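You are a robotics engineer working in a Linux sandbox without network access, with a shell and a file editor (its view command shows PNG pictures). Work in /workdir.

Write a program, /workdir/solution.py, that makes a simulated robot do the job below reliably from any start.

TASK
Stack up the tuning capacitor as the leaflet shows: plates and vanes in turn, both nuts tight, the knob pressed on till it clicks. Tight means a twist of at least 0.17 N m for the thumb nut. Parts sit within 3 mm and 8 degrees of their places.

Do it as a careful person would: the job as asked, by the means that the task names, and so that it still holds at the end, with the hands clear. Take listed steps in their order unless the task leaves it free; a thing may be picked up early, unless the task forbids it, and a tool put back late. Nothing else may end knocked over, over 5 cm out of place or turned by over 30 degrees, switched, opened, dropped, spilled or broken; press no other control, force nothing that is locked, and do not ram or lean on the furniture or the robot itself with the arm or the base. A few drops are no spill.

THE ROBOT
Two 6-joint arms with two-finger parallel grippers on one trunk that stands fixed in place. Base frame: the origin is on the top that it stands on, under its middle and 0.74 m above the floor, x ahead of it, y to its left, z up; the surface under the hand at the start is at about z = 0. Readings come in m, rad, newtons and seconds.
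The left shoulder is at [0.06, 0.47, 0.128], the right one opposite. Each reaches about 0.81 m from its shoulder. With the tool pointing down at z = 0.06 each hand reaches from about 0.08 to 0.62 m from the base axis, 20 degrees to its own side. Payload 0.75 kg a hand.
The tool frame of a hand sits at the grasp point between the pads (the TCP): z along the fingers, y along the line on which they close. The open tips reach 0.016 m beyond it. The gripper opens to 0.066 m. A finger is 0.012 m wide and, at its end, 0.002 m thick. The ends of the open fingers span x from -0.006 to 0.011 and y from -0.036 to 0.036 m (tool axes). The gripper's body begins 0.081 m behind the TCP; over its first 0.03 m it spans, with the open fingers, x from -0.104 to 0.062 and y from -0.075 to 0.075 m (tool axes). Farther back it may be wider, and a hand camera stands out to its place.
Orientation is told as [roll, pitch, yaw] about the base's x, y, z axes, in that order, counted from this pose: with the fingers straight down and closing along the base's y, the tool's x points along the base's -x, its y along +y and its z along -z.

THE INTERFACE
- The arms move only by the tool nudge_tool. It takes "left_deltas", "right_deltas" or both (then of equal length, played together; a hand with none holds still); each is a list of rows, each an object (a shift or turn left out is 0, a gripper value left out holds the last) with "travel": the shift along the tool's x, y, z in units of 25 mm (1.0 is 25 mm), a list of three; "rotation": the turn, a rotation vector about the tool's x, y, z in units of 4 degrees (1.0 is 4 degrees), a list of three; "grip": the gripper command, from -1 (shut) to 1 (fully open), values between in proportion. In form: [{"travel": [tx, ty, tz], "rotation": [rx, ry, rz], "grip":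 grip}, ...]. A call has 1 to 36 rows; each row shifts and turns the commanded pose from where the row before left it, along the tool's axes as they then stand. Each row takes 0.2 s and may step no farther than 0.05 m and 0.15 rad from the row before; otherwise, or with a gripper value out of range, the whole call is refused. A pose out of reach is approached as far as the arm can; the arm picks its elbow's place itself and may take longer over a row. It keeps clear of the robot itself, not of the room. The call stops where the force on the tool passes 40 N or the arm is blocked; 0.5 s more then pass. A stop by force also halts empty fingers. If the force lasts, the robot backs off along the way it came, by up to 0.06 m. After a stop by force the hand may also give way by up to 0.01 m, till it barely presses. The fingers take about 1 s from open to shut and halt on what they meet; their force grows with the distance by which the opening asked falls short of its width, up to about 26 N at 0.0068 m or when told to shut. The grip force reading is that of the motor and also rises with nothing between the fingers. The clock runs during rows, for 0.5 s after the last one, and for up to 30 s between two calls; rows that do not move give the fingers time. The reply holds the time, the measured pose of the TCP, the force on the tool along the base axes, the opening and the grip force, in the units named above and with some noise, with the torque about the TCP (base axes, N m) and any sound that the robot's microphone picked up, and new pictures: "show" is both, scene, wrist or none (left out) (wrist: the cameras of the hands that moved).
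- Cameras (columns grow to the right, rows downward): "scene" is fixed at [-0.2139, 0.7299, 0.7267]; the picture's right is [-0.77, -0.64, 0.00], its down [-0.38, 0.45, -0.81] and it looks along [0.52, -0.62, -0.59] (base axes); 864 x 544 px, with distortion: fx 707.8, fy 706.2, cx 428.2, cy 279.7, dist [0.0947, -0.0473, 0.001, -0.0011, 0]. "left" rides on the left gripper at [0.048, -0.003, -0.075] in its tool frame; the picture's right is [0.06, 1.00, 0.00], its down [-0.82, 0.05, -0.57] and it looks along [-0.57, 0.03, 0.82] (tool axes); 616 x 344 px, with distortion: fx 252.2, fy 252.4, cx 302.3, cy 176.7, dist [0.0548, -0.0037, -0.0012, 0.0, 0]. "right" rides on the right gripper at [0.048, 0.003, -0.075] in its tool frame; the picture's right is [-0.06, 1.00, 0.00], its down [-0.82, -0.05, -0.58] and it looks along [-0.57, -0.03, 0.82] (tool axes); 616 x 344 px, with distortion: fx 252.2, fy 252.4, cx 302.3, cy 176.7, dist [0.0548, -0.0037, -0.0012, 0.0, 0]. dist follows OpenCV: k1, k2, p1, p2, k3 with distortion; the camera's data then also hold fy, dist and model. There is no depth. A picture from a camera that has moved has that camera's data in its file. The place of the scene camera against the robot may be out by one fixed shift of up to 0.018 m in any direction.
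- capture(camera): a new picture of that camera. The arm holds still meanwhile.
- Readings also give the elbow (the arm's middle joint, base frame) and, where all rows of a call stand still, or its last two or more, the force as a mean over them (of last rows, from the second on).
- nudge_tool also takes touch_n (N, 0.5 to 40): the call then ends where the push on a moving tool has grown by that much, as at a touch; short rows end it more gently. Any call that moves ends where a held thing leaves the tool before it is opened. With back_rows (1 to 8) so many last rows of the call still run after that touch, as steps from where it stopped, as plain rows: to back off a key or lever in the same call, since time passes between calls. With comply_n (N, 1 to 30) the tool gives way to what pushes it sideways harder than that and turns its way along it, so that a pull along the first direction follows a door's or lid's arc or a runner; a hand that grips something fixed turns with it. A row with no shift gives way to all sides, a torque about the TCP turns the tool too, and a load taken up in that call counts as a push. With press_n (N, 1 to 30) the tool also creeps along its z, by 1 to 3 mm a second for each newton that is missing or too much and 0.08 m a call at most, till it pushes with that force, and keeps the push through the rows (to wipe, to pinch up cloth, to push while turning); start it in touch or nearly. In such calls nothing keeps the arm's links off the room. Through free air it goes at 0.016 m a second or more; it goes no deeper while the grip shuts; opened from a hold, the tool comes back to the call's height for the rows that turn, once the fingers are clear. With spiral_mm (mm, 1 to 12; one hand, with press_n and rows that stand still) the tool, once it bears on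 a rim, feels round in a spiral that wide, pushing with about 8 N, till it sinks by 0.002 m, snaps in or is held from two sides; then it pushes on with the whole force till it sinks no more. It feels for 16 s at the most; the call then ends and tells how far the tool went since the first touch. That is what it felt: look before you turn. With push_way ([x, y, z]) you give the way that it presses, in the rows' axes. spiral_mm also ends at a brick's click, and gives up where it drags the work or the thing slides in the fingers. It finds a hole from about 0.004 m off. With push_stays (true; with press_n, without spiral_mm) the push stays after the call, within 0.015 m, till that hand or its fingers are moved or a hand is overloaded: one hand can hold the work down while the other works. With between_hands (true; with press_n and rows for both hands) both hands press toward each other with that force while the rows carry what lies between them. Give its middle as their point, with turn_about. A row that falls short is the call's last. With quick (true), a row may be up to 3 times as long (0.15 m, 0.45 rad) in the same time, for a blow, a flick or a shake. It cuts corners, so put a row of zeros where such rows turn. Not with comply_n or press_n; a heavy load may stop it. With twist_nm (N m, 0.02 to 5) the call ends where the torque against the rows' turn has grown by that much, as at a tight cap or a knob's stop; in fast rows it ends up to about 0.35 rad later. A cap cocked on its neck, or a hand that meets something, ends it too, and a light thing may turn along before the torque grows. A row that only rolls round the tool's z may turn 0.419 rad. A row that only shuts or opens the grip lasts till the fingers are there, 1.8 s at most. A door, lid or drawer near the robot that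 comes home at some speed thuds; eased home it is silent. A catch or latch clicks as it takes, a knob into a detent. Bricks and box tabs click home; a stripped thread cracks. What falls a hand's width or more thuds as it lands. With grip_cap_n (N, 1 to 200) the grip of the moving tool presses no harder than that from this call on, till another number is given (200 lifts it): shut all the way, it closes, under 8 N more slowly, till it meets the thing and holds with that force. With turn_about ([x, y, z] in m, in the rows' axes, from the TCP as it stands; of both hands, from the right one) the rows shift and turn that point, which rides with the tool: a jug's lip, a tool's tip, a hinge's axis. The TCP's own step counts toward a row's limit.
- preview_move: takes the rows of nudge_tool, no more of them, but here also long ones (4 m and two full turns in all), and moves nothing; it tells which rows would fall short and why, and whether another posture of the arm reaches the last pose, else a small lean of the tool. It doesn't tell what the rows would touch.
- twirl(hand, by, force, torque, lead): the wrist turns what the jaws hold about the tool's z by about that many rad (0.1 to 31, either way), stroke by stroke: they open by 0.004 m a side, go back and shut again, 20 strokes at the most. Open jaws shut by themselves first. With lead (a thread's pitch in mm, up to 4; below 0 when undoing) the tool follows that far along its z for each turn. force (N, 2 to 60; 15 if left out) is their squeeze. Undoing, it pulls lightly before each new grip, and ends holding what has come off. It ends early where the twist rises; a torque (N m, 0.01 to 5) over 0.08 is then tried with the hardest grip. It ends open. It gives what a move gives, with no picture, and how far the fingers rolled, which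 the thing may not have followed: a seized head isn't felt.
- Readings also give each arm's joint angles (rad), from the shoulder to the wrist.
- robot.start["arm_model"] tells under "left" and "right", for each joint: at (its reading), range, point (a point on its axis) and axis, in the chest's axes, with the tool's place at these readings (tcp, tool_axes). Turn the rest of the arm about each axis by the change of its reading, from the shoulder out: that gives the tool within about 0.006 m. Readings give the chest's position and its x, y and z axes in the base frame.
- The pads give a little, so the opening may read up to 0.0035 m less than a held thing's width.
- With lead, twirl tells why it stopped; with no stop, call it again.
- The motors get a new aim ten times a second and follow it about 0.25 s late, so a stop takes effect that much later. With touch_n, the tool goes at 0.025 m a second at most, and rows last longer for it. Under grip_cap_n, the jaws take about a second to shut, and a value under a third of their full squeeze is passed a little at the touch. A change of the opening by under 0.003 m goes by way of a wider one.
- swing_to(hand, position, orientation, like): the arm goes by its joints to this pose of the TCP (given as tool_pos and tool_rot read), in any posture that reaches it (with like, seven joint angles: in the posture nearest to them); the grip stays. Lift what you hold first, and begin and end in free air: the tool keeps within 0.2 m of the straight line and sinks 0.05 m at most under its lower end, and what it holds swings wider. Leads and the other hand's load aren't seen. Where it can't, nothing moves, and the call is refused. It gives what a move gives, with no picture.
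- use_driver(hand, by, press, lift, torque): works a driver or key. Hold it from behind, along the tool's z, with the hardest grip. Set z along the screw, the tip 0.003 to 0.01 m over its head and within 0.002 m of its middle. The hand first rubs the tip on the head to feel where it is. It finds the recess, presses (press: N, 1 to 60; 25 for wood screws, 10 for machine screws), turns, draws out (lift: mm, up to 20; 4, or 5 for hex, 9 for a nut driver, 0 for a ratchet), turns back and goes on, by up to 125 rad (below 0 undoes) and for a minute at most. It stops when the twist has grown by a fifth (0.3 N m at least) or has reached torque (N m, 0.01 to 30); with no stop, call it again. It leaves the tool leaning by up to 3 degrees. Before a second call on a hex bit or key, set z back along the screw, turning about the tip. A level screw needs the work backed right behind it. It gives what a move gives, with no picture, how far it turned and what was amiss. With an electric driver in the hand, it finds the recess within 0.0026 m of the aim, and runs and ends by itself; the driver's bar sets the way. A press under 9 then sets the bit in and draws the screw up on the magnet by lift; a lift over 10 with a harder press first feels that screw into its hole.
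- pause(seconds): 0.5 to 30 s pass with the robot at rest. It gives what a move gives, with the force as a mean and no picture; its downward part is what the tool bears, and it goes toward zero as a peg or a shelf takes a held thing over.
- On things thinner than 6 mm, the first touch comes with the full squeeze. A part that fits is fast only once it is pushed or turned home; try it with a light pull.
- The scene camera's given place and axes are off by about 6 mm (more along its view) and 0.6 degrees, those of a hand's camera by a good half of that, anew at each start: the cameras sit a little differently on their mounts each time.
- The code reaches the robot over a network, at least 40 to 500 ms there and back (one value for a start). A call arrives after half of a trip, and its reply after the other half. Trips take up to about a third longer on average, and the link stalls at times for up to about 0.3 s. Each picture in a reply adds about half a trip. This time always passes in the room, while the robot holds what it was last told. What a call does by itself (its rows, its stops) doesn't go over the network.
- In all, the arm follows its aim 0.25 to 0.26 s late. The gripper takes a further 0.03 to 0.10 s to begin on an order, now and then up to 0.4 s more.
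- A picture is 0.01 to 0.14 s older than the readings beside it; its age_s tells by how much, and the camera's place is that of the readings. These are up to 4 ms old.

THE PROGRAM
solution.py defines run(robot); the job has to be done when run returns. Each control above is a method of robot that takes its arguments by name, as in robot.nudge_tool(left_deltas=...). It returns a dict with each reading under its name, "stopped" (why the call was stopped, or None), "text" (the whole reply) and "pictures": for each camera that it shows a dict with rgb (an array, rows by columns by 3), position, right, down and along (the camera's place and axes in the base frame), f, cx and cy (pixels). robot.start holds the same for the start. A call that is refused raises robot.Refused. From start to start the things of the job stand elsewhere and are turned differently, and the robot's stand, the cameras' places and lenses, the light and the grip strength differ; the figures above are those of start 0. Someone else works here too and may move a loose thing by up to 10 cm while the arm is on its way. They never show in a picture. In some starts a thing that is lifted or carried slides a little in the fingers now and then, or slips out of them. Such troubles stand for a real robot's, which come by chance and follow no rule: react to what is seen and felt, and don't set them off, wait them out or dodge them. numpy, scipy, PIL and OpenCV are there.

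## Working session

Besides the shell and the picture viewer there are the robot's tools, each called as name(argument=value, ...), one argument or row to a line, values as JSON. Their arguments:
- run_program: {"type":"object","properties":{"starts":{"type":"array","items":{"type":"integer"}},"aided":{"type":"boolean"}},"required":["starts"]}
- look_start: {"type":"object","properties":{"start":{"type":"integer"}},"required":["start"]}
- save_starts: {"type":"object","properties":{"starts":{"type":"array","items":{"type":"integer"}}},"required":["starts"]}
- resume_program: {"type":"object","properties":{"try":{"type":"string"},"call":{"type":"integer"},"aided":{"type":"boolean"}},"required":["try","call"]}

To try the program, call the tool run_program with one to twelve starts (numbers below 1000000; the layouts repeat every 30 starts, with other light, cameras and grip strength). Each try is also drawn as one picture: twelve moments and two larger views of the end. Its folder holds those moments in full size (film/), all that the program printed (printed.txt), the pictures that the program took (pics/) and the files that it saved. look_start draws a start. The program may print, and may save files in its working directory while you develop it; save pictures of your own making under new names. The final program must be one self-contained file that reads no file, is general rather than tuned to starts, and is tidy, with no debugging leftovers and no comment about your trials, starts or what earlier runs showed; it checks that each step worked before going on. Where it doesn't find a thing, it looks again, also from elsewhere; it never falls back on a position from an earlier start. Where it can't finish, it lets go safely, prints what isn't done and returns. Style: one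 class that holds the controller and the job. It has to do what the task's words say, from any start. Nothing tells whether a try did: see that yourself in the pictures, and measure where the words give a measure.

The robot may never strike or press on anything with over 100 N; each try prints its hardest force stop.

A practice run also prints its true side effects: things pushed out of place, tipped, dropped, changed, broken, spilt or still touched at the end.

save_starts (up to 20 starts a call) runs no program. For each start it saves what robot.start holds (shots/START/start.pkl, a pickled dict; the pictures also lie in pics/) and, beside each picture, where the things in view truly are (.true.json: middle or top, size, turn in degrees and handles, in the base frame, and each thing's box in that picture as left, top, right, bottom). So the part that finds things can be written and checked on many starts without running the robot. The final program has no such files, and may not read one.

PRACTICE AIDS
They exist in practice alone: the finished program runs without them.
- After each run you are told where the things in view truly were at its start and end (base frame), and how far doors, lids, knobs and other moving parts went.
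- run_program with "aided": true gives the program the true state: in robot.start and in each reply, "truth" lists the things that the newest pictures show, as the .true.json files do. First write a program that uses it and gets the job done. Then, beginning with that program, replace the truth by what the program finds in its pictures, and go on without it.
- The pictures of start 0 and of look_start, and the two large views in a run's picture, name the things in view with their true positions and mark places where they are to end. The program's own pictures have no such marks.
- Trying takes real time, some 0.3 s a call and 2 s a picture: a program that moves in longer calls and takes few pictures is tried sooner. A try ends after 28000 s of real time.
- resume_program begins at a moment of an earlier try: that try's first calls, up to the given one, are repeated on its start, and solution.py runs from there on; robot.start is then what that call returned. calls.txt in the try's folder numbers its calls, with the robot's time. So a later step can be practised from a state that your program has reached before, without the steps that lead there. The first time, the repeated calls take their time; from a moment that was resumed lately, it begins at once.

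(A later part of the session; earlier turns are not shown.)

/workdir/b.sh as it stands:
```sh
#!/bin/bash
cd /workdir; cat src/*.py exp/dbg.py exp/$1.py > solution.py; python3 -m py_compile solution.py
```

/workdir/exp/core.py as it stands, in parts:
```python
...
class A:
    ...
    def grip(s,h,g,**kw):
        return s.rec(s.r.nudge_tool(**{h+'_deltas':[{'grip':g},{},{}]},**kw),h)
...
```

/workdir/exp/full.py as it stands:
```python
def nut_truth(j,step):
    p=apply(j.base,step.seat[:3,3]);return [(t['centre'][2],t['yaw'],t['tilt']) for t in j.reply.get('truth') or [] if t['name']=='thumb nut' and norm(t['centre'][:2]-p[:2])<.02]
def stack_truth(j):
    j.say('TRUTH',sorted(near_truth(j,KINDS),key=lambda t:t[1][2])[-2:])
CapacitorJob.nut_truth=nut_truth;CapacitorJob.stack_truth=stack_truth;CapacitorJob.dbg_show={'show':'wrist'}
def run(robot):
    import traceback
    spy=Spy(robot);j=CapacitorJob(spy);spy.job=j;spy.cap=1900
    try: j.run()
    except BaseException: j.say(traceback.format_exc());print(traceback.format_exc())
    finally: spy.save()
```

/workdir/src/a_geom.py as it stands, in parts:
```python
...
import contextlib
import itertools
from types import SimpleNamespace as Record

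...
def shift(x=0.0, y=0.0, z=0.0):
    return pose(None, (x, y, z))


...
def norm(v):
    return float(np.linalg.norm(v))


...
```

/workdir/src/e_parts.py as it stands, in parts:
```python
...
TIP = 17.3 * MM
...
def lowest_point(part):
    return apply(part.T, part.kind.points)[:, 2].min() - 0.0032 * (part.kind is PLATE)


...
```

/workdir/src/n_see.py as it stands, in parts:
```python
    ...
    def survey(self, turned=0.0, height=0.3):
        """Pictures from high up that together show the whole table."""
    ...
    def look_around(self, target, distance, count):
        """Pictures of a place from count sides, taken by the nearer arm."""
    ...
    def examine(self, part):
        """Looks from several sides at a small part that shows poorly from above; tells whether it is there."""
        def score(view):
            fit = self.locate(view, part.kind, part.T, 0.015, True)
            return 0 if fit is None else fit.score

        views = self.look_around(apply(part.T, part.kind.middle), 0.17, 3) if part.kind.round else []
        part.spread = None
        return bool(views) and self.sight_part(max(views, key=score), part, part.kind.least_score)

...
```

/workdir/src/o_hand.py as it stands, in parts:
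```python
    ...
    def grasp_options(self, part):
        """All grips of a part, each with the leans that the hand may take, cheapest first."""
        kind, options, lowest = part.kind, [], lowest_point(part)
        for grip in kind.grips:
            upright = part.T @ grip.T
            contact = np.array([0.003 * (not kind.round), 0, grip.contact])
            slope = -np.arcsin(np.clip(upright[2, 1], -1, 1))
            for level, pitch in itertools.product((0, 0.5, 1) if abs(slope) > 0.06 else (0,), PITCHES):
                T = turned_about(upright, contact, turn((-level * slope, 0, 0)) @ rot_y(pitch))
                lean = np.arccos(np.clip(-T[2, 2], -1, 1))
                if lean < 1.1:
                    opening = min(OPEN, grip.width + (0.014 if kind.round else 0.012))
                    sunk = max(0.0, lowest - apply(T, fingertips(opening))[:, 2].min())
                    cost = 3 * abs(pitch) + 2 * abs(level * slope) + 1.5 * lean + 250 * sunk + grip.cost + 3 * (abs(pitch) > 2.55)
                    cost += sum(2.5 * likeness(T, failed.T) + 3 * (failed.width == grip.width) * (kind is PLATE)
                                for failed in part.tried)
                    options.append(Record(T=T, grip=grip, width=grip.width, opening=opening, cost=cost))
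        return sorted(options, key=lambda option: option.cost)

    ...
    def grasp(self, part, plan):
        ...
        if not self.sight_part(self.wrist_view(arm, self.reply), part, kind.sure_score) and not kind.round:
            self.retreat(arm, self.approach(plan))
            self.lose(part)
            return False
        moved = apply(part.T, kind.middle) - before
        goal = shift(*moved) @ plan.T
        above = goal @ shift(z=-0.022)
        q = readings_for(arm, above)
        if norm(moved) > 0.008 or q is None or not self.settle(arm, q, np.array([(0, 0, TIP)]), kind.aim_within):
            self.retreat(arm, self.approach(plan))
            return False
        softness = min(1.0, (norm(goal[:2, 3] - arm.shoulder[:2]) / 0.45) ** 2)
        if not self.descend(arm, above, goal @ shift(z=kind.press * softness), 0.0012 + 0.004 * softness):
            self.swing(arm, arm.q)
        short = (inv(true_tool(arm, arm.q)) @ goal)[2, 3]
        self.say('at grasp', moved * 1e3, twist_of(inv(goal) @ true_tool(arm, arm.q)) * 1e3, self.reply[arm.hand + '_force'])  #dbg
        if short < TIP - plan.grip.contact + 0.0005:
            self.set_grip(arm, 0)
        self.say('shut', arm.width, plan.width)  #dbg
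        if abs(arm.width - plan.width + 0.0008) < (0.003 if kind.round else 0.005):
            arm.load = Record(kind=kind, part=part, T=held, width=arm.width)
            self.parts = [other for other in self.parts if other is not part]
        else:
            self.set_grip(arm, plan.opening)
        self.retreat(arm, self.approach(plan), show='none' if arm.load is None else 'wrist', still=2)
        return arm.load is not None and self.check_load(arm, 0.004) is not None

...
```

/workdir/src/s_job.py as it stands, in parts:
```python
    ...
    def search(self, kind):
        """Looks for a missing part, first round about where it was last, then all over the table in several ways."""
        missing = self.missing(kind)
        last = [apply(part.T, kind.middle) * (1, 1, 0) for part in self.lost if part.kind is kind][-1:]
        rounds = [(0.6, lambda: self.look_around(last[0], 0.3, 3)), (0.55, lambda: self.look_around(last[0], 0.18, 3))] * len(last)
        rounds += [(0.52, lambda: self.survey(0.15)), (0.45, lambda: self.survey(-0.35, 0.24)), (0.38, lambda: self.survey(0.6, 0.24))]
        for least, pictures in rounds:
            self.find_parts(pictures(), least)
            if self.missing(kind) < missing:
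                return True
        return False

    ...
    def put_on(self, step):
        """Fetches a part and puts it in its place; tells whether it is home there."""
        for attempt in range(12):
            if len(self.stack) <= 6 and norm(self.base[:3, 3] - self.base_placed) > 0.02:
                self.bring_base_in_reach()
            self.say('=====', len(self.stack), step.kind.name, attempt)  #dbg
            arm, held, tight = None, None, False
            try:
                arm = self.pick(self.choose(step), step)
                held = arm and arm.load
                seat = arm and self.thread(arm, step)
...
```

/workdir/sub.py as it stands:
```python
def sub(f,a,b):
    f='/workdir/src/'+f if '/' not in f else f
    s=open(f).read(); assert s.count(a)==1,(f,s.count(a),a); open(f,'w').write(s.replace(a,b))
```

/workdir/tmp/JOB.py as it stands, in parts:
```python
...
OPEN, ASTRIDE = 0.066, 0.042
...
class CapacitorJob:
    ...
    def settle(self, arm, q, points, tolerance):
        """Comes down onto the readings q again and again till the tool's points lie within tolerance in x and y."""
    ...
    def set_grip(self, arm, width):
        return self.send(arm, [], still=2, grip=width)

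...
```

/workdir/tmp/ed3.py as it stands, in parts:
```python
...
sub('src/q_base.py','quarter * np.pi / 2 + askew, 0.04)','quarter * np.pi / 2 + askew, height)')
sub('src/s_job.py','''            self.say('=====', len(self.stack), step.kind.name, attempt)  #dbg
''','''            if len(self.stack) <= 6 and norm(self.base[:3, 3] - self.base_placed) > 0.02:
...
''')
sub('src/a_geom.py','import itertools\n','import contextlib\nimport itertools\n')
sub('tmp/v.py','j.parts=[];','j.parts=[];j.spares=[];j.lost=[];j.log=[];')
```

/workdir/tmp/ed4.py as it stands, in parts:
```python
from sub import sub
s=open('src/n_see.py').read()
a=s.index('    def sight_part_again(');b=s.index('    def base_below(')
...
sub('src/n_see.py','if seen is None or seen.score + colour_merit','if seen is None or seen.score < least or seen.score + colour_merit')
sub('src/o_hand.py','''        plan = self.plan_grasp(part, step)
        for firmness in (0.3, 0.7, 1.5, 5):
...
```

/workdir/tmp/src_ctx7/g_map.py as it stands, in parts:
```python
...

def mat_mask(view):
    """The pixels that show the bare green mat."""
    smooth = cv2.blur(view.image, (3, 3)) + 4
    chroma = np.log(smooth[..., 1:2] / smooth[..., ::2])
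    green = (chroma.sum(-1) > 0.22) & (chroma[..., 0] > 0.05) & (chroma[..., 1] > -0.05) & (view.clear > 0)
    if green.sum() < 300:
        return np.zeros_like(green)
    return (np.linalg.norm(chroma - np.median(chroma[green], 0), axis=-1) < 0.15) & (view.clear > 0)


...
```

```bash
cd /workdir; awk '/===== 11/{on=1} on' runs/026_start28/trace.txt | grep -E "=====|grasp |shut|locate|LOST|found thumb|put down|load" | head -12 | cut -c1-170; awk '/===== 11/{on=1} on' runs/026_start28/trace.txt | grep -E "found thumb|shut"| cut -c1-170; cat > tmp/ed5.py <<'E'
from sub import sub
sub('src/o_hand.py','''        kind, options, lowest = part.kind, [], lowest_point(part)
''','''        kind, options, lowest = part.kind, [], lowest_point(part)
        leeway = ((0.014, 0.014, 0.008) if kind.round else (0.012, 0.005, 0.005))[len(part.tried) % 3]
''')
sub('src/o_hand.py','opening = min(OPEN, grip.width + (0.014 if kind.round else 0.012))','opening = min(OPEN, grip.width + (0.012 if grip.on_part else leeway))')
sub('src/o_hand.py','''"""All grips of a part, each with the leans that the hand may take, cheapest first."""''',
 '''"""All grips of a part with the leans that the hand may take, cheapest first; after a miss the fingers go in closer."""''')
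sub('src/o_hand.py','''        if norm(moved) > 0.008 or q is None or not self.settle(arm, q, np.array([(0, 0, TIP)]), kind.aim_within):''',
'''        within = min(kind.aim_within, (plan.opening - plan.width) / 4.5)
        if norm(moved) > 0.008 or q is None or not self.settle(arm, q, np.array([(0, 0, TIP)]), within):''')
sub('src/o_hand.py','if short < TIP - plan.grip.contact + 0.0005:','if short < TIP - plan.grip.contact + 0.0005 or len(part.tried) > 3:')
sub('src/o_hand.py','T=held, width=arm.width)','T=shift(z=max(short, 0)) @ held, width=arm.width)')
sub('src/o_hand.py','''        if abs(arm.width - plan.width + 0.0008) < (0.003 if kind.round else 0.005):
''','''        if shut and abs(arm.width - plan.width + 0.0008) < (0.003 if kind.round else 0.005):
''')
sub('src/o_hand.py','''        if short < TIP - plan.grip.contact + 0.0005 or len(part.tried) > 3:
            self.set_grip(arm, 0)
''','''        shut = short < TIP - plan.grip.contact + 0.0005 or len(part.tried) > 3
        if shut:
            self.set_grip(arm, 0)
''')
sub('src/n_see.py','part, part.kind.least_score)','part, part.kind.sure_score - 0.05)')
E
python3 tmp/ed5.py; ./b.sh full
```

```text
367 1076s ===== 11 thumb nut 0
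367 1076s grasp left 8 4.42 8.89 27.26
369 1084s locate thumb nut (0.63 76 [0.1998 0.3327 0.0343] 86.54)
369 1084s grasp left 4 3.07 7.63 4.54
370 1090s locate thumb nut (0.66 78 [0.2006 0.3316 0.0389] 90.15)
370 1090s locate thumb nut (0.65 80 [0.2006 0.3307 0.0362] 90.14)
370 1090s grasp left 5 3.11 7.24 7.03
372 1095s locate thumb nut (0.62 76 [0.2010 0.3287 0.0347] 91.09)
372 1095s locate thumb nut (0.31 72 [0.2053 0.3304 0.0194] 1.94)
375 1104s at grasp [0.0000 0.0000 0.0000] [-0.3 1.0 0.2 1.3 0.4 0.0] (-1.20 -0.80 2.30)
376 1105s shut 0.0000 0.0248
378 1110s ===== 11 thumb nut 1
376 1105s shut 0.0000 0.0248
388 1179s found thumb nut 12 ()
393 1212s found thumb nut 12 ()
406 1260s found thumb nut 46 ((0.71 [0.1786 -0.1828 -0.0033]))
415 1290s shut 0.0239 0.0248
490 1487s shut 0.0370 0.0374
504 1520s shut 0.0370 0.0374
515 1545s shut 0.0369 0.0374
```

```bash
cd /workdir; cat > tmp/ed6.py <<'E'
from sub import sub
sub('src/s_job.py','''        rounds += [(0.52, lambda: self.survey(0.15)), (0.45, lambda: self.survey(-0.35, 0.24)), (0.38, lambda: self.survey(0.6, 0.24))]
''','''        rounds += [(least, functools.partial(self.survey, turned, height)) for least, turned, height in SEARCHES]
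''')
sub('src/s_job.py','''        rounds = [(0.6, lambda: self.look_around(last[0], 0.3, 3)), (0.55, lambda: self.look_around(last[0], 0.18, 3))] * len(last)
''','''        rounds = [(least, functools.partial(self.look_around, place, distance, 3))
                  for place in last for least, distance in ((0.6, 0.3), (0.55, 0.18))]
''')
sub('src/g_map.py','''

def mat_mask''','''SEARCHES = ((0.52, 0.15, 0.3), (0.48, -0.35, 0.24), (0.44, 0.6, 0.24), (0.4, -0.75, 0.2), (0.36, 1.0, 0.2))  # least score, turn, height


def mat_mask''')
sub('src/a_geom.py','import itertools\n','import functools\nimport itertools\n')
sub('src/s_job.py','for attempt in range(12):','for attempt in range(20):')
E
python3 tmp/ed6.py; sed -n 4,10p src/g_map.py; sed -i 's/spy.cap=1900/spy.cap=2300/' exp/full.py; ./b.sh full
```

```text
CELL = 0.003
GRID = np.stack(np.meshgrid(np.arange(0, 0.84, CELL), np.arange(-0.78, 0.78, CELL), 0.0, indexing='ij'), -1)[:, :, 0]
SURVEY = ((0.22, 0.4, -2.62), (0.38, 0.4, -2.62), (0.3, 0.1, -1.05), (0.45, 0.4, 0.52), (0.38, 0.4, 1.05), (0.38, 0.2, 2.09))
SEARCHES = ((0.52, 0.15, 0.3), (0.48, -0.35, 0.24), (0.44, 0.6, 0.24), (0.4, -0.75, 0.2), (0.36, 1.0, 0.2))  # least score, turn, height
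```

run_program(
  starts=[20,1,2,4,5,6,8,10],
  aided=true,
)

```text
start 20: the program ran to its end; ended at 1206 s after 425 calls; force stops 0; side effects: none; picture: runs/027_start20/film.png
truly, at the start (base frame, m): capacitor base middle [0.213, 0.059, 0.051], turned 30.0 degrees; notched plate middle [0.256, 0.406, 0.022], turned -161.0 degrees; notched plate middle [0.249, 0.32, 0.022], turned 0.0 degrees; notched plate middle [0.286, 0.252, 0.02], turned -10.0 degrees; notched plate middle [0.375, 0.477, 0.012], turned 86.0 degrees; ceramic end plate middle [0.401, 0.279, 0.013], turned 87.0 degrees; brass vane middle [0.321, -0.117, 0.015], turned -18.0 degrees; brass vane middle [0.396, -0.248, 0.015], turned -88.0 degrees; brass vane middle [0.41, 0.074, 0.006], turned -65.0 degrees; brass vane middle [0.296, -0.27, 0.015], turned -169.0 degrees; red collar middle [0.092, -0.234, 0.005], turned -176.0 degrees; thumb nut middle [0.583, -0.204, 0.007], turned 116.0 degrees; thumb nut middle [0.192, -0.079, 0.011], turned -10.0 degrees; fluted black knob middle [0.13, -0.287, 0.01], turned 15.0 degrees; plate board middle [0.32, 0.32, 0.008], turned -90.0 degrees; vane board middle [0.303, -0.202, 0.005], turned -88.0 degrees
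truly, at the end (base frame, m): capacitor base middle [0.213, 0.059, 0.051], turned 30.0 degrees; notched plate middle [0.206, 0.071, 0.064], turned 30.0 degrees; notched plate middle [0.206, 0.071, 0.029], turned 30.0 degrees; notched plate middle [0.206, 0.071, 0.041], turned 30.0 degrees; notched plate middle [0.206, 0.071, 0.053], turned 30.0 degrees; ceramic end plate middle [0.213, 0.059, 0.074], turned 30.0 degrees; brass vane middle [0.232, 0.055, 0.064], turned 30.0 degrees; red collar middle [0.219, 0.048, 0.083], turned -116.0 degrees; thumb nut middle [0.164, 0.047, 0.085], turned 146.0 degrees; thumb nut middle [0.247, 0.095, 0.085], turned 49.0 degrees; fluted black knob middle [0.219, 0.049, 0.1], turned 22.0 degrees; blue test lead middle [0.319, -0.41, 0.003]; plate board middle [0.32, 0.32, 0.008], turned -90.0 degrees; yellow test lead middle [0.319, 0.52, 0.003]; blue plug middle [0.196, -0.437, 0.007], turned -90.0 degrees; blue plug middle [0.196, -0.382, 0.007], turned -90.0 degrees
The capacitor is stacked, both nuts are tight and the knob has clicked.

start 1: the program ran to its end; ended at 1509 s after 555 calls; force stops 0; side effects: none; picture: runs/027_start1/film.png
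truly, at the start (base frame, m): capacitor base middle [0.311, 0.092, 0.051], turned 89.0 degrees; notched plate middle [0.125, 0.07, 0.006], turned 92.0 degrees; notched plate middle [0.202, 0.371, 0.02], turned 62.0 degrees; notched plate middle [0.148, -0.071, 0.006], turned -105.0 degrees; notched plate middle [0.319, 0.446, 0.019], turned 128.0 degrees; ceramic end plate middle [0.459, 0.475, 0.004], turned 168.0 degrees; brass vane middle [0.2, -0.259, 0.015], turned -100.0 degrees; brass vane middle [0.452, -0.323, 0.015], turned 159.0 degrees; brass vane middle [0.418, 0.021, 0.006], turned -179.0 degrees; brass vane middle [0.227, -0.041, 0.006], turned 1.0 degrees; red collar middle [0.416, -0.054, 0.005], turned 93.0 degrees; thumb nut middle [0.294, -0.031, 0.007], turned -57.0 degrees; thumb nut middle [0.115, -0.36, 0.007], turned 115.0 degrees; fluted black knob middle [0.325, -0.159, 0.019], turned -142.0 degrees; vane board middle [0.318, -0.234, 0.005], turned -88.0 degrees; yellow test lead middle [0.319, 0.52, 0.003]
truly, at the end (base frame, m): capacitor base middle [0.254, 0.001, 0.051], turned 70.0 degrees; notched plate middle [0.242, 0.006, 0.029], turned 71.0 degrees; notched plate middle [0.241, 0.006, 0.064], turned 70.0 degrees; notched plate middle [0.241, 0.007, 0.053], turned 70.0 degrees; notched plate middle [0.241, 0.007, 0.041], turned 70.0 degrees; ceramic end plate middle [0.253, 0.001, 0.074], turned 70.0 degrees; brass vane middle [0.27, 0.011, 0.064], turned 70.0 degrees; brass vane middle [0.27, 0.01, 0.041], turned 69.0 degrees; brass vane middle [0.27, 0.011, 0.053], turned 70.0 degrees; red collar middle [0.265, -0.003, 0.083], turned 126.0 degrees; thumb nut middle [0.225, -0.039, 0.085], turned 92.0 degrees; thumb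 nut middle [0.257, 0.051, 0.085], turned -89.0 degrees; fluted black knob middle [0.265, -0.003, 0.1], turned -132.0 degrees; blue test lead middle [0.319, -0.41, 0.003]; plate board middle [0.309, 0.333, 0.008], turned -93.0 degrees; blue plug middle [0.196, -0.437, 0.007], turned -90.0 degrees
The capacitor is stacked, both nuts are tight and the knob has clicked.

start 2: the program ran to its end; ended at 682 s after 244 calls; force stops 8, the hardest at 52 N; side effects: none; picture: runs/027_start2/film.png
truly, at the start (base frame, m): capacitor base middle [0.378, 0.002, 0.051], turned -164.0 degrees; notched plate middle [0.337, 0.329, 0.02], turned -88.0 degrees; notched plate middle [0.167, 0.362, 0.006], turned -93.0 degrees; notched plate middle [0.279, 0.121, 0.006], turned 1.0 degrees; notched plate middle [0.43, 0.383, 0.019], turned 134.0 degrees; ceramic end plate middle [0.296, 0.216, 0.02], turned 12.0 degrees; brass vane middle [0.373, -0.148, 0.015], turned -1.0 degrees; brass vane middle [0.32, -0.386, 0.016], turned 97.0 degrees; brass vane middle [0.195, -0.042, 0.006], turned 77.0 degrees; brass vane middle [0.405, -0.377, 0.015], turned -4.0 degrees; red collar middle [0.347, -0.231, 0.014], turned 176.0 degrees; thumb nut middle [0.509, -0.258, 0.008], turned -61.0 degrees; thumb nut middle [0.149, 0.116, 0.007], turned -134.0 degrees; fluted black knob middle [0.154, -0.306, 0.01], turned -81.0 degrees; vane board middle [0.36, -0.267, 0.005], turned -90.0 degrees; plate board middle [0.343, 0.289, 0.008], turned -86.0 degrees
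truly, at the end (base frame, m): capacitor base middle [0.255, 0.0, 0.051], turned -162.0 degrees; notched plate middle [0.349, 0.324, 0.018], turned -87.0 degrees; notched plate middle [-0.006, 0.146, 0.006], turned -179.0 degrees; notched plate middle [0.124, 0.213, 0.006], turned -31.0 degrees; notched plate middle [0.579, 0.449, 0.006], turned 121.0 degrees; ceramic end plate middle [0.297, 0.216, 0.02], turned 12.0 degrees; brass vane middle [0.373, -0.148, 0.015], turned -1.0 degrees; brass vane middle [0.32, -0.386, 0.016], turned 97.0 degrees; brass vane middle [0.109, -0.12, 0.006], turned 92.0 degrees; brass vane middle [0.405, -0.377, 0.015], turned -4.0 degrees; red collar middle [0.347, -0.231, 0.014], turned 176.0 degrees; thumb nut middle [0.509, -0.258, 0.008], turned -61.0 degrees; thumb nut middle [0.149, 0.116, 0.007], turned -134.0 degrees; fluted black knob middle [0.154, -0.306, 0.01], turned -81.0 degrees; yellow plug middle [0.246, 0.443, 0.007], turned -90.0 degrees; blue plug middle [0.246, -0.433, 0.007], turned -90.0 degrees
Not done: the plate could not be put on; still to go on: plate, vane, plate, vane, plate, vane, plate, vane, end plate, collar, thumb nut, thumb nut, knob

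start 4: the program ran to its end; ended at 1083 s after 434 calls; force stops 0; side effects: none; picture: runs/027_start4/film.png
truly, at the start (base frame, m): capacitor base middle [0.337, -0.013, 0.051], turned -93.0 degrees; notched plate middle [0.309, 0.451, 0.013], turned 111.0 degrees; notched plate middle [0.294, 0.271, 0.022], turned 0.0 degrees; notched plate middle [0.416, 0.175, 0.018], turned -52.0 degrees; notched plate middle [0.518, 0.392, 0.01], turned 85.0 degrees; ceramic end plate middle [0.457, 0.025, 0.004], turned -94.0 degrees; brass vane middle [0.465, -0.143, 0.015], turned 172.0 degrees; brass vane middle [0.4, -0.287, 0.015], turned -144.0 degrees; brass vane middle [0.216, -0.15, 0.009], turned 163.0 degrees; brass vane middle [0.19, 0.065, 0.006], turned -153.0 degrees; red collar middle [0.334, -0.19, 0.014], turned -76.0 degrees; thumb nut middle [0.551, -0.302, 0.007], turned -144.0 degrees; thumb nut middle [0.375, -0.17, 0.016], turned 49.0 degrees; fluted black knob middle [0.303, -0.286, 0.019], turned 127.0 degrees; vane board middle [0.37, -0.26, 0.005], turned -90.0 degrees; plate board middle [0.365, 0.272, 0.008], turned -90.0 degrees
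truly, at the end (base frame, m): capacitor base middle [0.337, -0.012, 0.051], turned -93.0 degrees; notched plate middle [0.351, -0.013, 0.053], turned -93.0 degrees; notched plate middle [0.351, -0.013, 0.029], turned -93.0 degrees; notched plate middle [0.351, -0.013, 0.041], turned -93.0 degrees; notched plate middle [0.351, -0.013, 0.064], turned -93.0 degrees; ceramic end plate middle [0.338, -0.012, 0.074], turned -93.0 degrees; brass vane middle [0.325, -0.025, 0.053], turned -93.0 degrees; brass vane middle [0.325, -0.025, 0.041], turned -93.0 degrees; brass vane middle [0.324, -0.026, 0.064], turned -93.0 degrees; brass vane middle [0.324, -0.026, 0.029], turned -93.0 degrees; red collar middle [0.325, -0.011, 0.083], turned -82.0 degrees; thumb nut middle [0.354, 0.035, 0.085], turned 81.0 degrees; thumb nut middle [0.349, -0.061, 0.085], turned -82.0 degrees; fluted black knob middle [0.325, -0.011, 0.1], turned 155.0 degrees; blue plug middle [0.246, -0.432, 0.007], turned -90.0 degrees; yellow plug middle [0.246, 0.443, 0.007], turned -90.0 degrees
The capacitor is stacked, both nuts are tight and the knob has clicked.

start 5: the program ran to its end; ended at 1123 s after 435 calls; force stops 0; side effects: none; picture: runs/027_start5/film.png
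truly, at the start (base frame, m): capacitor base middle [0.367, 0.095, 0.051], turned -93.0 degrees; notched plate middle [0.189, 0.373, 0.02], turned 65.0 degrees; notched plate middle [0.149, -0.021, 0.006], turned -130.0 degrees; notched plate middle [0.164, 0.13, 0.006], turned -110.0 degrees; notched plate middle [0.442, 0.375, 0.016], turned 44.0 degrees; ceramic end plate middle [0.367, 0.267, 0.02], turned -1.0 degrees; brass vane middle [0.52, -0.252, 0.006], turned 1.0 degrees; brass vane middle [0.412, -0.311, 0.015], turned 151.0 degrees; brass vane middle [0.117, -0.241, 0.006], turned -53.0 degrees; brass vane middle [0.404, -0.064, 0.006], turned 157.0 degrees; red collar middle [0.381, -0.229, 0.014], turned -166.0 degrees; thumb nut middle [0.254, 0.102, 0.007], turned 146.0 degrees; thumb nut middle [0.13, -0.167, 0.007], turned 179.0 degrees; fluted black knob middle [0.244, -0.037, 0.01], turned -84.0 degrees; vane board middle [0.32, -0.21, 0.005], turned -90.0 degrees; leaflet middle [0.581, 0.066, 0.133], turned -91.0 degrees
truly, at the end (base frame, m): capacitor base middle [0.34, 0.001, 0.051], turned -91.0 degrees; notched plate middle [0.354, 0.001, 0.064], turned -91.0 degrees; ceramic end plate middle [0.341, 0.002, 0.074], turned -91.0 degrees; brass vane middle [0.328, -0.013, 0.041], turned -92.0 degrees; brass vane middle [0.328, -0.013, 0.029], turned -91.0 degrees; brass vane middle [0.328, -0.013, 0.053], turned -91.0 degrees; brass vane middle [0.328, -0.013, 0.064], turned -91.0 degrees; thumb nut middle [0.355, 0.049, 0.085], turned 47.0 degrees; thumb nut middle [0.353, -0.047, 0.085], turned 16.0 degrees; fluted black knob middle [0.328, 0.001, 0.1], turned 38.0 degrees; blue test lead middle [0.319, -0.41, 0.003]; plate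 board middle [0.297, 0.343, 0.008], turned -91.0 degrees; yellow test lead middle [0.32, 0.52, 0.003]; blue plug middle [0.196, -0.437, 0.007], turned -90.0 degrees; blue plug middle [0.196, -0.383, 0.007], turned -90.0 degrees; yellow plug middle [0.196, 0.493, 0.007], turned -90.0 degrees
The capacitor is stacked, both nuts are tight and the knob has clicked.

start 6: the program ran to its end; ended at 1230 s after 445 calls; force stops 1, the hardest at 40 N; side effects: none; picture: runs/027_start6/film.png
truly, at the start (base frame, m): capacitor base middle [0.39, 0.029, 0.051], turned -99.0 degrees; notched plate middle [0.286, 0.457, 0.012], turned -17.0 degrees; notched plate middle [0.395, 0.31, 0.02], turned 121.0 degrees; notched plate middle [0.179, 0.166, 0.006], turned -116.0 degrees; notched plate middle [0.51, 0.392, 0.017], turned 58.0 degrees; ceramic end plate middle [0.449, 0.195, 0.02], turned 0.0 degrees; brass vane middle [0.154, -0.195, 0.006], turned 65.0 degrees; brass vane middle [0.296, -0.217, 0.015], turned 87.0 degrees; brass vane middle [0.258, 0.022, 0.006], turned -11.0 degrees; brass vane middle [0.411, -0.103, 0.006], turned -87.0 degrees; red collar middle [0.145, 0.063, 0.005], turned -156.0 degrees; thumb nut middle [0.588, -0.257, 0.007], turned 155.0 degrees; thumb nut middle [0.411, -0.372, 0.016], turned -46.0 degrees; fluted black knob middle [0.209, -0.078, 0.01], turned 36.0 degrees; vane board middle [0.37, -0.26, 0.005], turned -90.0 degrees; blue test lead middle [0.369, -0.46, 0.003]
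truly, at the end (base frame, m): capacitor base middle [0.302, 0.009, 0.051], turned -101.0 degrees; notched plate middle [0.315, 0.007, 0.064], turned -101.0 degrees; notched plate middle [0.315, 0.006, 0.041], turned -101.0 degrees; notched plate middle [0.315, 0.006, 0.029], turned -101.0 degrees; notched plate middle [0.315, 0.007, 0.053], turned -101.0 degrees; ceramic end plate middle [0.303, 0.009, 0.074], turned -101.0 degrees; brass vane middle [0.287, -0.003, 0.041], turned -101.0 degrees; brass vane middle [0.287, -0.003, 0.029], turned -101.0 degrees; brass vane middle [0.287, -0.003, 0.064], turned -101.0 degrees; brass vane middle [0.287, -0.003, 0.053], turned -101.0 degrees; red collar middle [0.29, 0.012, 0.083], turned -136.0 degrees; thumb nut middle [0.306, -0.041, 0.085], turned 145.0 degrees; thumb nut middle [0.325, 0.053, 0.085], turned -77.0 degrees; fluted black knob middle [0.29, 0.011, 0.1], turned -4.0 degrees; blue plug middle [0.246, -0.433, 0.007], turned -90.0 degrees; blue test lead middle [0.369, -0.46, 0.003]
The capacitor is stacked, both nuts are tight and the knob has clicked.

start 8: the program ran to its end; ended at 1133 s after 451 calls; force stops 0; side effects: none; picture: runs/027_start8/film.png
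truly, at the start (base frame, m): capacitor base middle [0.356, 0.027, 0.051], turned 28.0 degrees; notched plate middle [0.265, 0.244, 0.017], turned -108.0 degrees; notched plate middle [0.31, 0.432, 0.009], turned 18.0 degrees; notched plate middle [0.167, 0.157, 0.009], turned 112.0 degrees; notched plate middle [0.459, 0.392, 0.016], turned 71.0 degrees; ceramic end plate middle [0.378, 0.242, 0.017], turned 80.0 degrees; brass vane middle [0.427, -0.146, 0.015], turned 22.0 degrees; brass vane middle [0.515, -0.29, 0.006], turned 91.0 degrees; brass vane middle [0.173, -0.027, 0.006], turned -172.0 degrees; brass vane middle [0.216, -0.219, 0.015], turned 176.0 degrees; red collar middle [0.095, -0.318, 0.005], turned 96.0 degrees; thumb nut middle [0.137, -0.281, 0.007], turned -142.0 degrees; thumb nut middle [0.107, -0.063, 0.007], turned -116.0 degrees; fluted black knob middle [0.3, -0.34, 0.019], turned 109.0 degrees; vane board middle [0.32, -0.26, 0.005], turned -90.0 degrees; plate board middle [0.32, 0.27, 0.008], turned -90.0 degrees
truly, at the end (base frame, m): capacitor base middle [0.329, 0.0, 0.051], turned 27.0 degrees; notched plate middle [0.322, 0.012, 0.029], turned 27.0 degrees; notched plate middle [0.322, 0.012, 0.041], turned 27.0 degrees; notched plate middle [0.322, 0.012, 0.064], turned 27.0 degrees; notched plate middle [0.322, 0.012, 0.053], turned 27.0 degrees; ceramic end plate middle [0.328, 0.002, 0.074], turned 27.0 degrees; brass vane middle [0.347, -0.005, 0.064], turned 26.0 degrees; brass vane middle [0.346, -0.004, 0.029], turned 28.0 degrees; red collar middle [0.334, -0.011, 0.083], turned -149.0 degrees; thumb nut middle [0.28, -0.009, 0.085], turned 101.0 degrees; thumb nut middle [0.365, 0.035, 0.085], turned 162.0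 degrees; fluted black knob middle [0.334, -0.01, 0.1], turned 135.0 degrees; blue test lead middle [0.32, -0.46, 0.003]; yellow test lead middle [0.319, 0.47, 0.003]; blue plug middle [0.196, -0.432, 0.007], turned -90.0 degrees; yellow plug middle [0.196, 0.443, 0.007], turned -90.0 degrees
The capacitor is stacked, both nuts are tight and the knob has clicked.

start 10: the program ran to its end; ended at 2303 s after 616 calls; force stops 1, the hardest at 42 N; side effects: tc nut is still touched; picture: runs/027_start10/film.png
truly, at the start (base frame, m): capacitor base middle [0.358, -0.115, 0.051], turned 151.0 degrees; notched plate middle [0.217, 0.254, 0.01], turned -89.0 degrees; notched plate middle [0.25, 0.106, 0.02], turned -140.0 degrees; notched plate middle [0.417, 0.027, 0.009], turned -11.0 degrees; notched plate middle [0.491, 0.309, 0.01], turned 13.0 degrees; ceramic end plate middle [0.451, 0.161, 0.02], turned 159.0 degrees; brass vane middle [0.35, -0.284, 0.015], turned 149.0 degrees; brass vane middle [0.462, -0.312, 0.015], turned -144.0 degrees; brass vane middle [0.144, -0.052, 0.006], turned -10.0 degrees; brass vane middle [0.154, -0.344, 0.006], turned 68.0 degrees; red collar middle [0.207, -0.167, 0.005], turned 58.0 degrees; thumb nut middle [0.365, -0.384, 0.016], turned -103.0 degrees; thumb nut middle [0.598, -0.392, 0.007], turned 154.0 degrees; fluted black knob middle [0.35, -0.495, 0.015], turned -8.0 degrees; red test lead middle [0.369, 0.48, 0.003]; vane board middle [0.37, -0.36, 0.005], turned -90.0 degrees
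truly, at the end (base frame, m): capacitor base middle [0.274, -0.041, 0.051], turned 152.0 degrees; notched plate middle [0.267, -0.053, 0.041], turned 152.0 degrees; notched plate middle [0.267, -0.053, 0.029], turned 152.0 degrees; notched plate middle [0.267, -0.053, 0.053], turned 152.0 degrees; notched plate middle [0.267, -0.053, 0.065], turned 152.0 degrees; ceramic end plate middle [0.273, -0.041, 0.075], turned 152.0 degrees; brass vane middle [0.267, -0.024, 0.029], turned 152.0 degrees; brass vane middle [0.267, -0.024, 0.053], turned 152.0 degrees; brass vane middle [0.267, -0.024, 0.041], turned 153.0 degrees; brass vane middle [0.267, -0.024, 0.065], turned 151.0 degrees; red collar middle [0.28, -0.031, 0.083], turned 61.0 degrees; thumb nut middle [0.31, -0.076, 0.085], turned 94.0 degrees; thumb nut middle [0.225, -0.031, 0.09], turned 23.0 degrees; fluted black knob middle [0.368, -0.517, 0.016], turned -36.0 degrees; plate board middle [0.37, 0.171, 0.008], turned -90.0 degrees; yellow plug middle [0.246, 0.397, 0.007], turned -90.0 degrees
Traceback (most recent call last):
  File "solution.py", line 2264, in run
    try: j.run()
         ~~~~~^^
  File "solution.py", line 2191, in run
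    if not self.put_on(step):
           ~~~~~~~~~~~^^^^^^
  File "solution.py", line 2153, in put_on
    tight = self.tighten(arm, step, seat)
  File "solution.py", line 1810, in tighten
    self.run_down(arm, over, turns)
    ~~~~~~~~~~~~~^^^^^^^^^^^^^^^^^^
  File "solution.py", line 1776, in run_down
    self.set_grip(arm, ASTRIDE)
    ~~~~~~~~~~~~~^^^^^^^^^^^^^^
  File "solution.py", line 1081, in set_grip
    return self.send(arm, [], still=2, grip=width)
           ~~~~~~~~~^^^^^^^^^^^^^^^^^^^^^^^^^^^^^^
  File "solution.py", line 1035, in send
    return self.play(arm, rows_between([forward(arm.shoulder, q) for q in path]), path[-1], grip, **options)
           ~~~~~~~~~^^^^^^^^^^^^^^^^^^^^^^^^^^^^^^^^^^^^^^^^^^^^^^^^^^^^^^^^^^^^^^^^^^^^^^^^^^^^^^^^^^^^^^^^
  File "solution.py", line 1020, in play
    self.note(self.robot.nudge_tool(**{arm.hand + '_deltas': rows[first:first + 36]}, **chosen))
              ~~~~~~~~~~~~~~~~~~~~~^^^^^^^^^^^^^^^^^^^^^^^^^^^^^^^^^^^^^^^^^^^^^^^^^^^^^^^^^^^^
  File "solution.py", line 2208, in f
    if s.log[-1].get('t',0)>getattr(s,'cap',1e9): raise KeyboardInterrupt('cap')
                                                  ^^^^^^^^^^^^^^^^^^^^^^^^^^^^^^
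KeyboardInterrupt: cap
```

```bash
cd /workdir; python3 st.py $(ls runs | grep ^027) | sed 's/@[0-9]*\/[0-9]*:/:/g' | cut -c1-500; awk '$1>=28 && $1<=135' runs/027_start2/trace.txt | grep -v "^[0-9]* [0-9]*s    " | cut -c1-150 | head -90
```

```text
027_start1 BccfgDgDPULLcBcc| 0pl:gppo| 1va:gpo| 2pl:gpo| 3va:gpo| 4pl:gppo| 5va:L+gpo| 6pl:gpo| 7va:fgpo| 8en:gD!!cB[blk]cc+gpo| 9co:gpo| 10th:gpssssssssttto[slip]sosTTo| 11th:gD+gpssssssssTTo| 12kn:gpo END 1509s
027_start10 BccfPULLcc| 0pl:gpo| 1va:gpo| 2pl:G56+g[slip]L+[F]G55+gpD+gpo| 3va:gpo| 4pl:G49+gD+gpo| 5va:gpo| 6pl:fgpo| 7va:gpo| 8en:gpo| 9co:gpo| 10th:gpsssssssttto| 11th:G0+L+G0+G0+G0+G0+G0+G0+G0+G0+G0+G0+G0+G0+G0+L+fffgps END 2302s
027_start2 BccfgDPULLcc| 0pl:[F]G57+G57+G58+[F]G54+G49+gD+G58+G50+[F]G50+G50+G28+G29+[F]G30+G27+[F]G55+gD+[F]G54+[F]G51+[F]gD+G58 END 682s
027_start20 B!ccf| 0pl:gpo| 1va:gpo| 2pl:gpo| 3va:gpo| 4pl:gpo| 5va:gpo| 6pl:gpo| 7va:gpo| 8en:G64+gpo| 9co:gpo| 10th:gD+gpssssssstttooo| 11th:gpsssssssttto| 12kn:gD+gpo END 1206s
027_start4 Bccf| 0pl:gpo| 1va:gpo| 2pl:gpo| 3va:gpo| 4pl:G11+gpo| 5va:gpo| 6pl:G50+gD+gppo| 7va:gpo| 8en:gpo| 9co:gpo| 10th:gD+gpssssssssttTo| 11th:gpsssssssTTo| 12kn:gpo END 1083s
027_start5 BccfgDPULLcc| 0pl:gpo| 1va:gpo| 2pl:gpo| 3va:gpo| 4pl:gpo| 5va:gpo| 6pl:gpo| 7va:gpo| 8en:gppo| 9co:gpo| 10th:gppsssssssttTo| 11th:gpsssssssTtto| 12kn:gpo END 1123s
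027_start6 BccfgDPULLcc| 0pl:gpo| 1va:gpo| 2pl:gpo| 3va:gpo| 4pl:gpo| 5va:gpo| 6pl:g[F]L+fg[slip]L+fgpo| 7va:gpo| 8en:gpo| 9co:gpo| 10th:gD+gpssssssstTo| 11th:gD+gpsssssssstTo| 12kn:gpo END 1230s
027_start8 BccfPULLcc| 0pl:gpo| 1va:gpo| 2pl:gpo| 3va:gpo| 4pl:gpo| 5va:gpo| 6pl:G27+gpo| 7va:gpo| 8en:gpo| 9co:gpo| 10th:gpsssssssTTo| 11th:gD+gpppssssssstTo| 12kn:gD+gpo END 1133s
28 127s fingers left 0.70
28 127s base left (0.77 556 [-7.2 0.6 -1.4 12.1 -11.7 10.2])
30 140s base left (0.87 488 [0.7 -1.9 -1.5 5.9 -0.2 -0.2])
32 150s base left (0.85 588 [5.5 8.5 6.5 23.8 13.0 13.2])
32 150s calibrated left [-0.1 1.1 -1.0 1.5 -0.1 1.4] [2.4 -0.6 -1.7] [0.4 -0.0 -0.0 0.0 -0.0 -2.9]
32 150s map 0.75 -0.64 0.65 [0.6460 0.0160 0.0000 0.0000 0.0000 0.0050]
32 150s locate end plate (0.96 192 [0.2993 0.2111 0.0197] 0.80)
32 150s locate end plate (0.79 192 [0.2992 0.2112 0.0198] 0.80)
32 150s found end plate 16 ((0.94 [0.2993 0.2111 0.0197]))
32 150s locate plate (0.87 294 [0.3431 0.3290 0.0186] 0.66)
32 150s locate plate (0.69 290 [0.3428 0.3302 0.0153] 1.25)
32 150s locate plate (0.90 263 [0.4376 0.3865 0.0224] 6.32)
32 150s locate plate (0.71 274 [0.4379 0.3863 0.0210] 4.82)
32 150s locate plate (0.84 286 [0.1727 0.3588 0.0112] 3.19)
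32 150s locate plate (0.67 290 [0.1724 0.3587 0.0090] 1.45)
32 150s locate plate (0.91 214 [0.2810 0.1161 0.0059] 0.73)
32 150s locate plate (0.69 226 [0.2810 0.1164 0.0061] 0.12)
32 150s locate plate (0.54 185 [0.1896 0.3136 0.0181] 17.12)
32 150s locate plate (0.46 187 [0.1896 0.3145 0.0181] 23.54)
32 150s locate plate (0.48 243 [0.4675 0.3625 0.0031] 22.84)
32 150s locate plate (0.49 236 [0.4659 0.3611 0.0107] 21.06)
32 150s locate plate (0.66 151 [0.3402 0.2931 0.0198] 20.38)
32 150s locate plate (0.50 160 [0.3396 0.2957 0.0227] 22.77)
32 150s locate plate (0.39 172 [0.4662 0.3622 0.0098] 0.89)
32 150s locate plate (0.37 179 [0.4661 0.3650 0.0049] 13.88)
32 150s found plate 16 ((0.93 [0.2810 0.1161 0.0059]) (0.93 [0.4376 0.3865 0.0224]) (0.90 [0.3431 0.3290 0.0186]) (0.79 [0.1727 0.3588 0.0112]))
32 150s locate vane (0.90 161 [0.3813 -0.1515 0.0115] 0.90)
32 150s locate vane (0.92 152 [0.2015 -0.0494 0.0016] 1.76)
32 150s locate vane (0.89 162 [0.3222 -0.3912 0.0120] 23.70)
32 150s locate vane (0.94 126 [0.4095 -0.3852 0.0085] 20.01)
32 150s found vane 12 ((0.99 [0.4095 -0.3852 0.0085]) (0.98 [0.2015 -0.0494 0.0016]) (0.95 [0.3222 -0.3912 0.0120]) (0.94 [0.3813 -0.1515 0.0115]))
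32 150s locate knob (0.92 67 [0.1565 -0.3106 0.0100] 1.39)
32 150s locate knob (0.91 67 [0.1572 -0.3099 0.0082] 1.56)
32 150s found knob 34 ((0.93 [0.1565 -0.3106 0.0100]))
32 150s locate thumb nut (0.82 79 [0.1493 0.1163 -0.0038] 0.16)
32 150s locate thumb nut (0.87 80 [0.1559 0.1179 0.0027] 0.25)
32 150s locate thumb nut (0.93 79 [0.5126 -0.2648 0.0047] 23.67)
32 150s locate thumb nut (0.84 86 [0.5172 -0.2638 0.0038] 22.14)
32 150s found thumb nut 43 ((0.87 [0.5126 -0.2648 0.0047]) (0.86 [0.1559 0.1179 0.0027]))
32 150s locate collar (0.94 73 [0.3525 -0.2358 0.0148] 0.21)
32 150s locate collar (0.88 82 [0.3538 -0.2446 0.0080] 0.66)
32 150s found collar 19 ((0.92 [0.3525 -0.2358 0.0148]))
32 150s shift 35.35 1.78 [-0.1169 0.0022 0.0000] (vane)
32 150s grasp right 9 0.0500 0.41 1.76
34 188s locate vane (0.89 140 [0.2036 -0.0445 0.0067] 1.02)
34 188s grasp right 9 0.0300 0.60 1.02
36 191s locate vane (0.91 145 [0.2036 -0.0445 0.0066] 0.57)
37 194s settle 1 [0.6 1.0 2.3]
38 196s at grasp [-0.0116 0.0023 -0.0649] [-0.4 1.5 -0.3 2.9 3.6 7.6] (-0.10 1.40 2.10)
39 197s shut 0.0513 0.0519
40 200s load (0.85 127 [-0.2 -0.1 0.7 -9.3 7.8 6.5])
40 200s put down vane [0.1202 -0.1200 0.0206]
44 207s shift 35.44 0.58 [-0.1169 0.0022 0.0000] ()
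44 207s pull left 0.56 8.06 [0.2889 -0.9565 -0.0413]
62 237s base left (0.77 550 [-1.0 3.3 -2.0 11.0 -1.8 37.9])
64 248s base left (0.81 565 [0.0 -0.6 -1.3 1.3 7.3 4.4])
64 248s calibrated left [-0.2 0.7 -1.0 1.6 -0.1 1.2] [2.5 -0.6 -1.7] [0.3 -0.0 -0.0 0.0 -0.0 -2.8]
66 261s base right (0.85 461 [-1.5 -3.1 1.4 -4.2 -4.6 0.2])
68 272s base right (0.88 495 [-0.5 -1.5 0.9 0.4 -1.4 3.1])
68 272s calibrated right [-0.1 1.5 -0.3 -1.2 -0.0 4.0] [-2.6 -1.1 4.9] [0.3 -0.0 -0.0 -0.0 -0.0 -2.8]
68 272s shift 0.0000 -1.20 None False
68 272s ===== 0 plate 0
68 272s grasp left 1 0.0200 0.67 0.73
68 272s grasp left 2 0.17 0.56 6.32
68 272s grasp left 1 0.0300 0.48 0.66
68 272s grasp left 2 0.0800 1.28 3.19
68 272s grasp left 1 0.0300 0.48 0.66
70 284s locate plate (0.90 248 [0.3416 0.3255 0.0228] 0.0515)
70 284s grasp left 1 0.0000 0.31 0.0515
72 287s locate plate (0.84 253 [0.3419 0.3258 0.0244] 1.84)
73 289s settle 1 [-1.2 0.9 -1.4]
74 292s STOPPED stopped in row 9 (left hand): the force on the tool passed its limit at 40 N (the readings are from after the stop); the commanded pos
75 293s at grasp [0.1 0.2 1.0] [0.7 4.2 -12.5 -23.3 -4.3 3.1] (-0.20 0.40 0.50)
75 293s shut 0.0570 0.0443
77 296s ===== 0 plate 1
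77 296s grasp left 1 0.0200 0.67 0.73
77 296s grasp left 2 0.17 0.48 6.32
77 296s grasp left 2 3.03 3.91 1.17
77 296s grasp left 2 0.0800 1.28 3.19
77 296s grasp left 2 0.17 0.48 6.32
78 299s locate plate (0.90 249 [0.4365 0.3822 0.0237] 4.72)
78 299s grasp left 2 0.12 0.38 4.72
80 302s locate plate (0.86 247 [0.4369 0.3825 0.0241] 4.84)
81 304s settle 1 [-1.6 1.0 -0.4]
82 307s at grasp [0.2067 0.1583 0.2522] [1.1 1.0 -9.5 -1.1 0.6 8.3] (-7.70 3.60 31.60)
82 307s shut 0.0569 0.0443
84 310s ===== 0 plate 2
84 310s grasp left 1 0.0200 0.61 0.73
84 310s grasp left 1 3.12 4.04 4.77
84 310s grasp left 2 3.03 3.84 1.17
```

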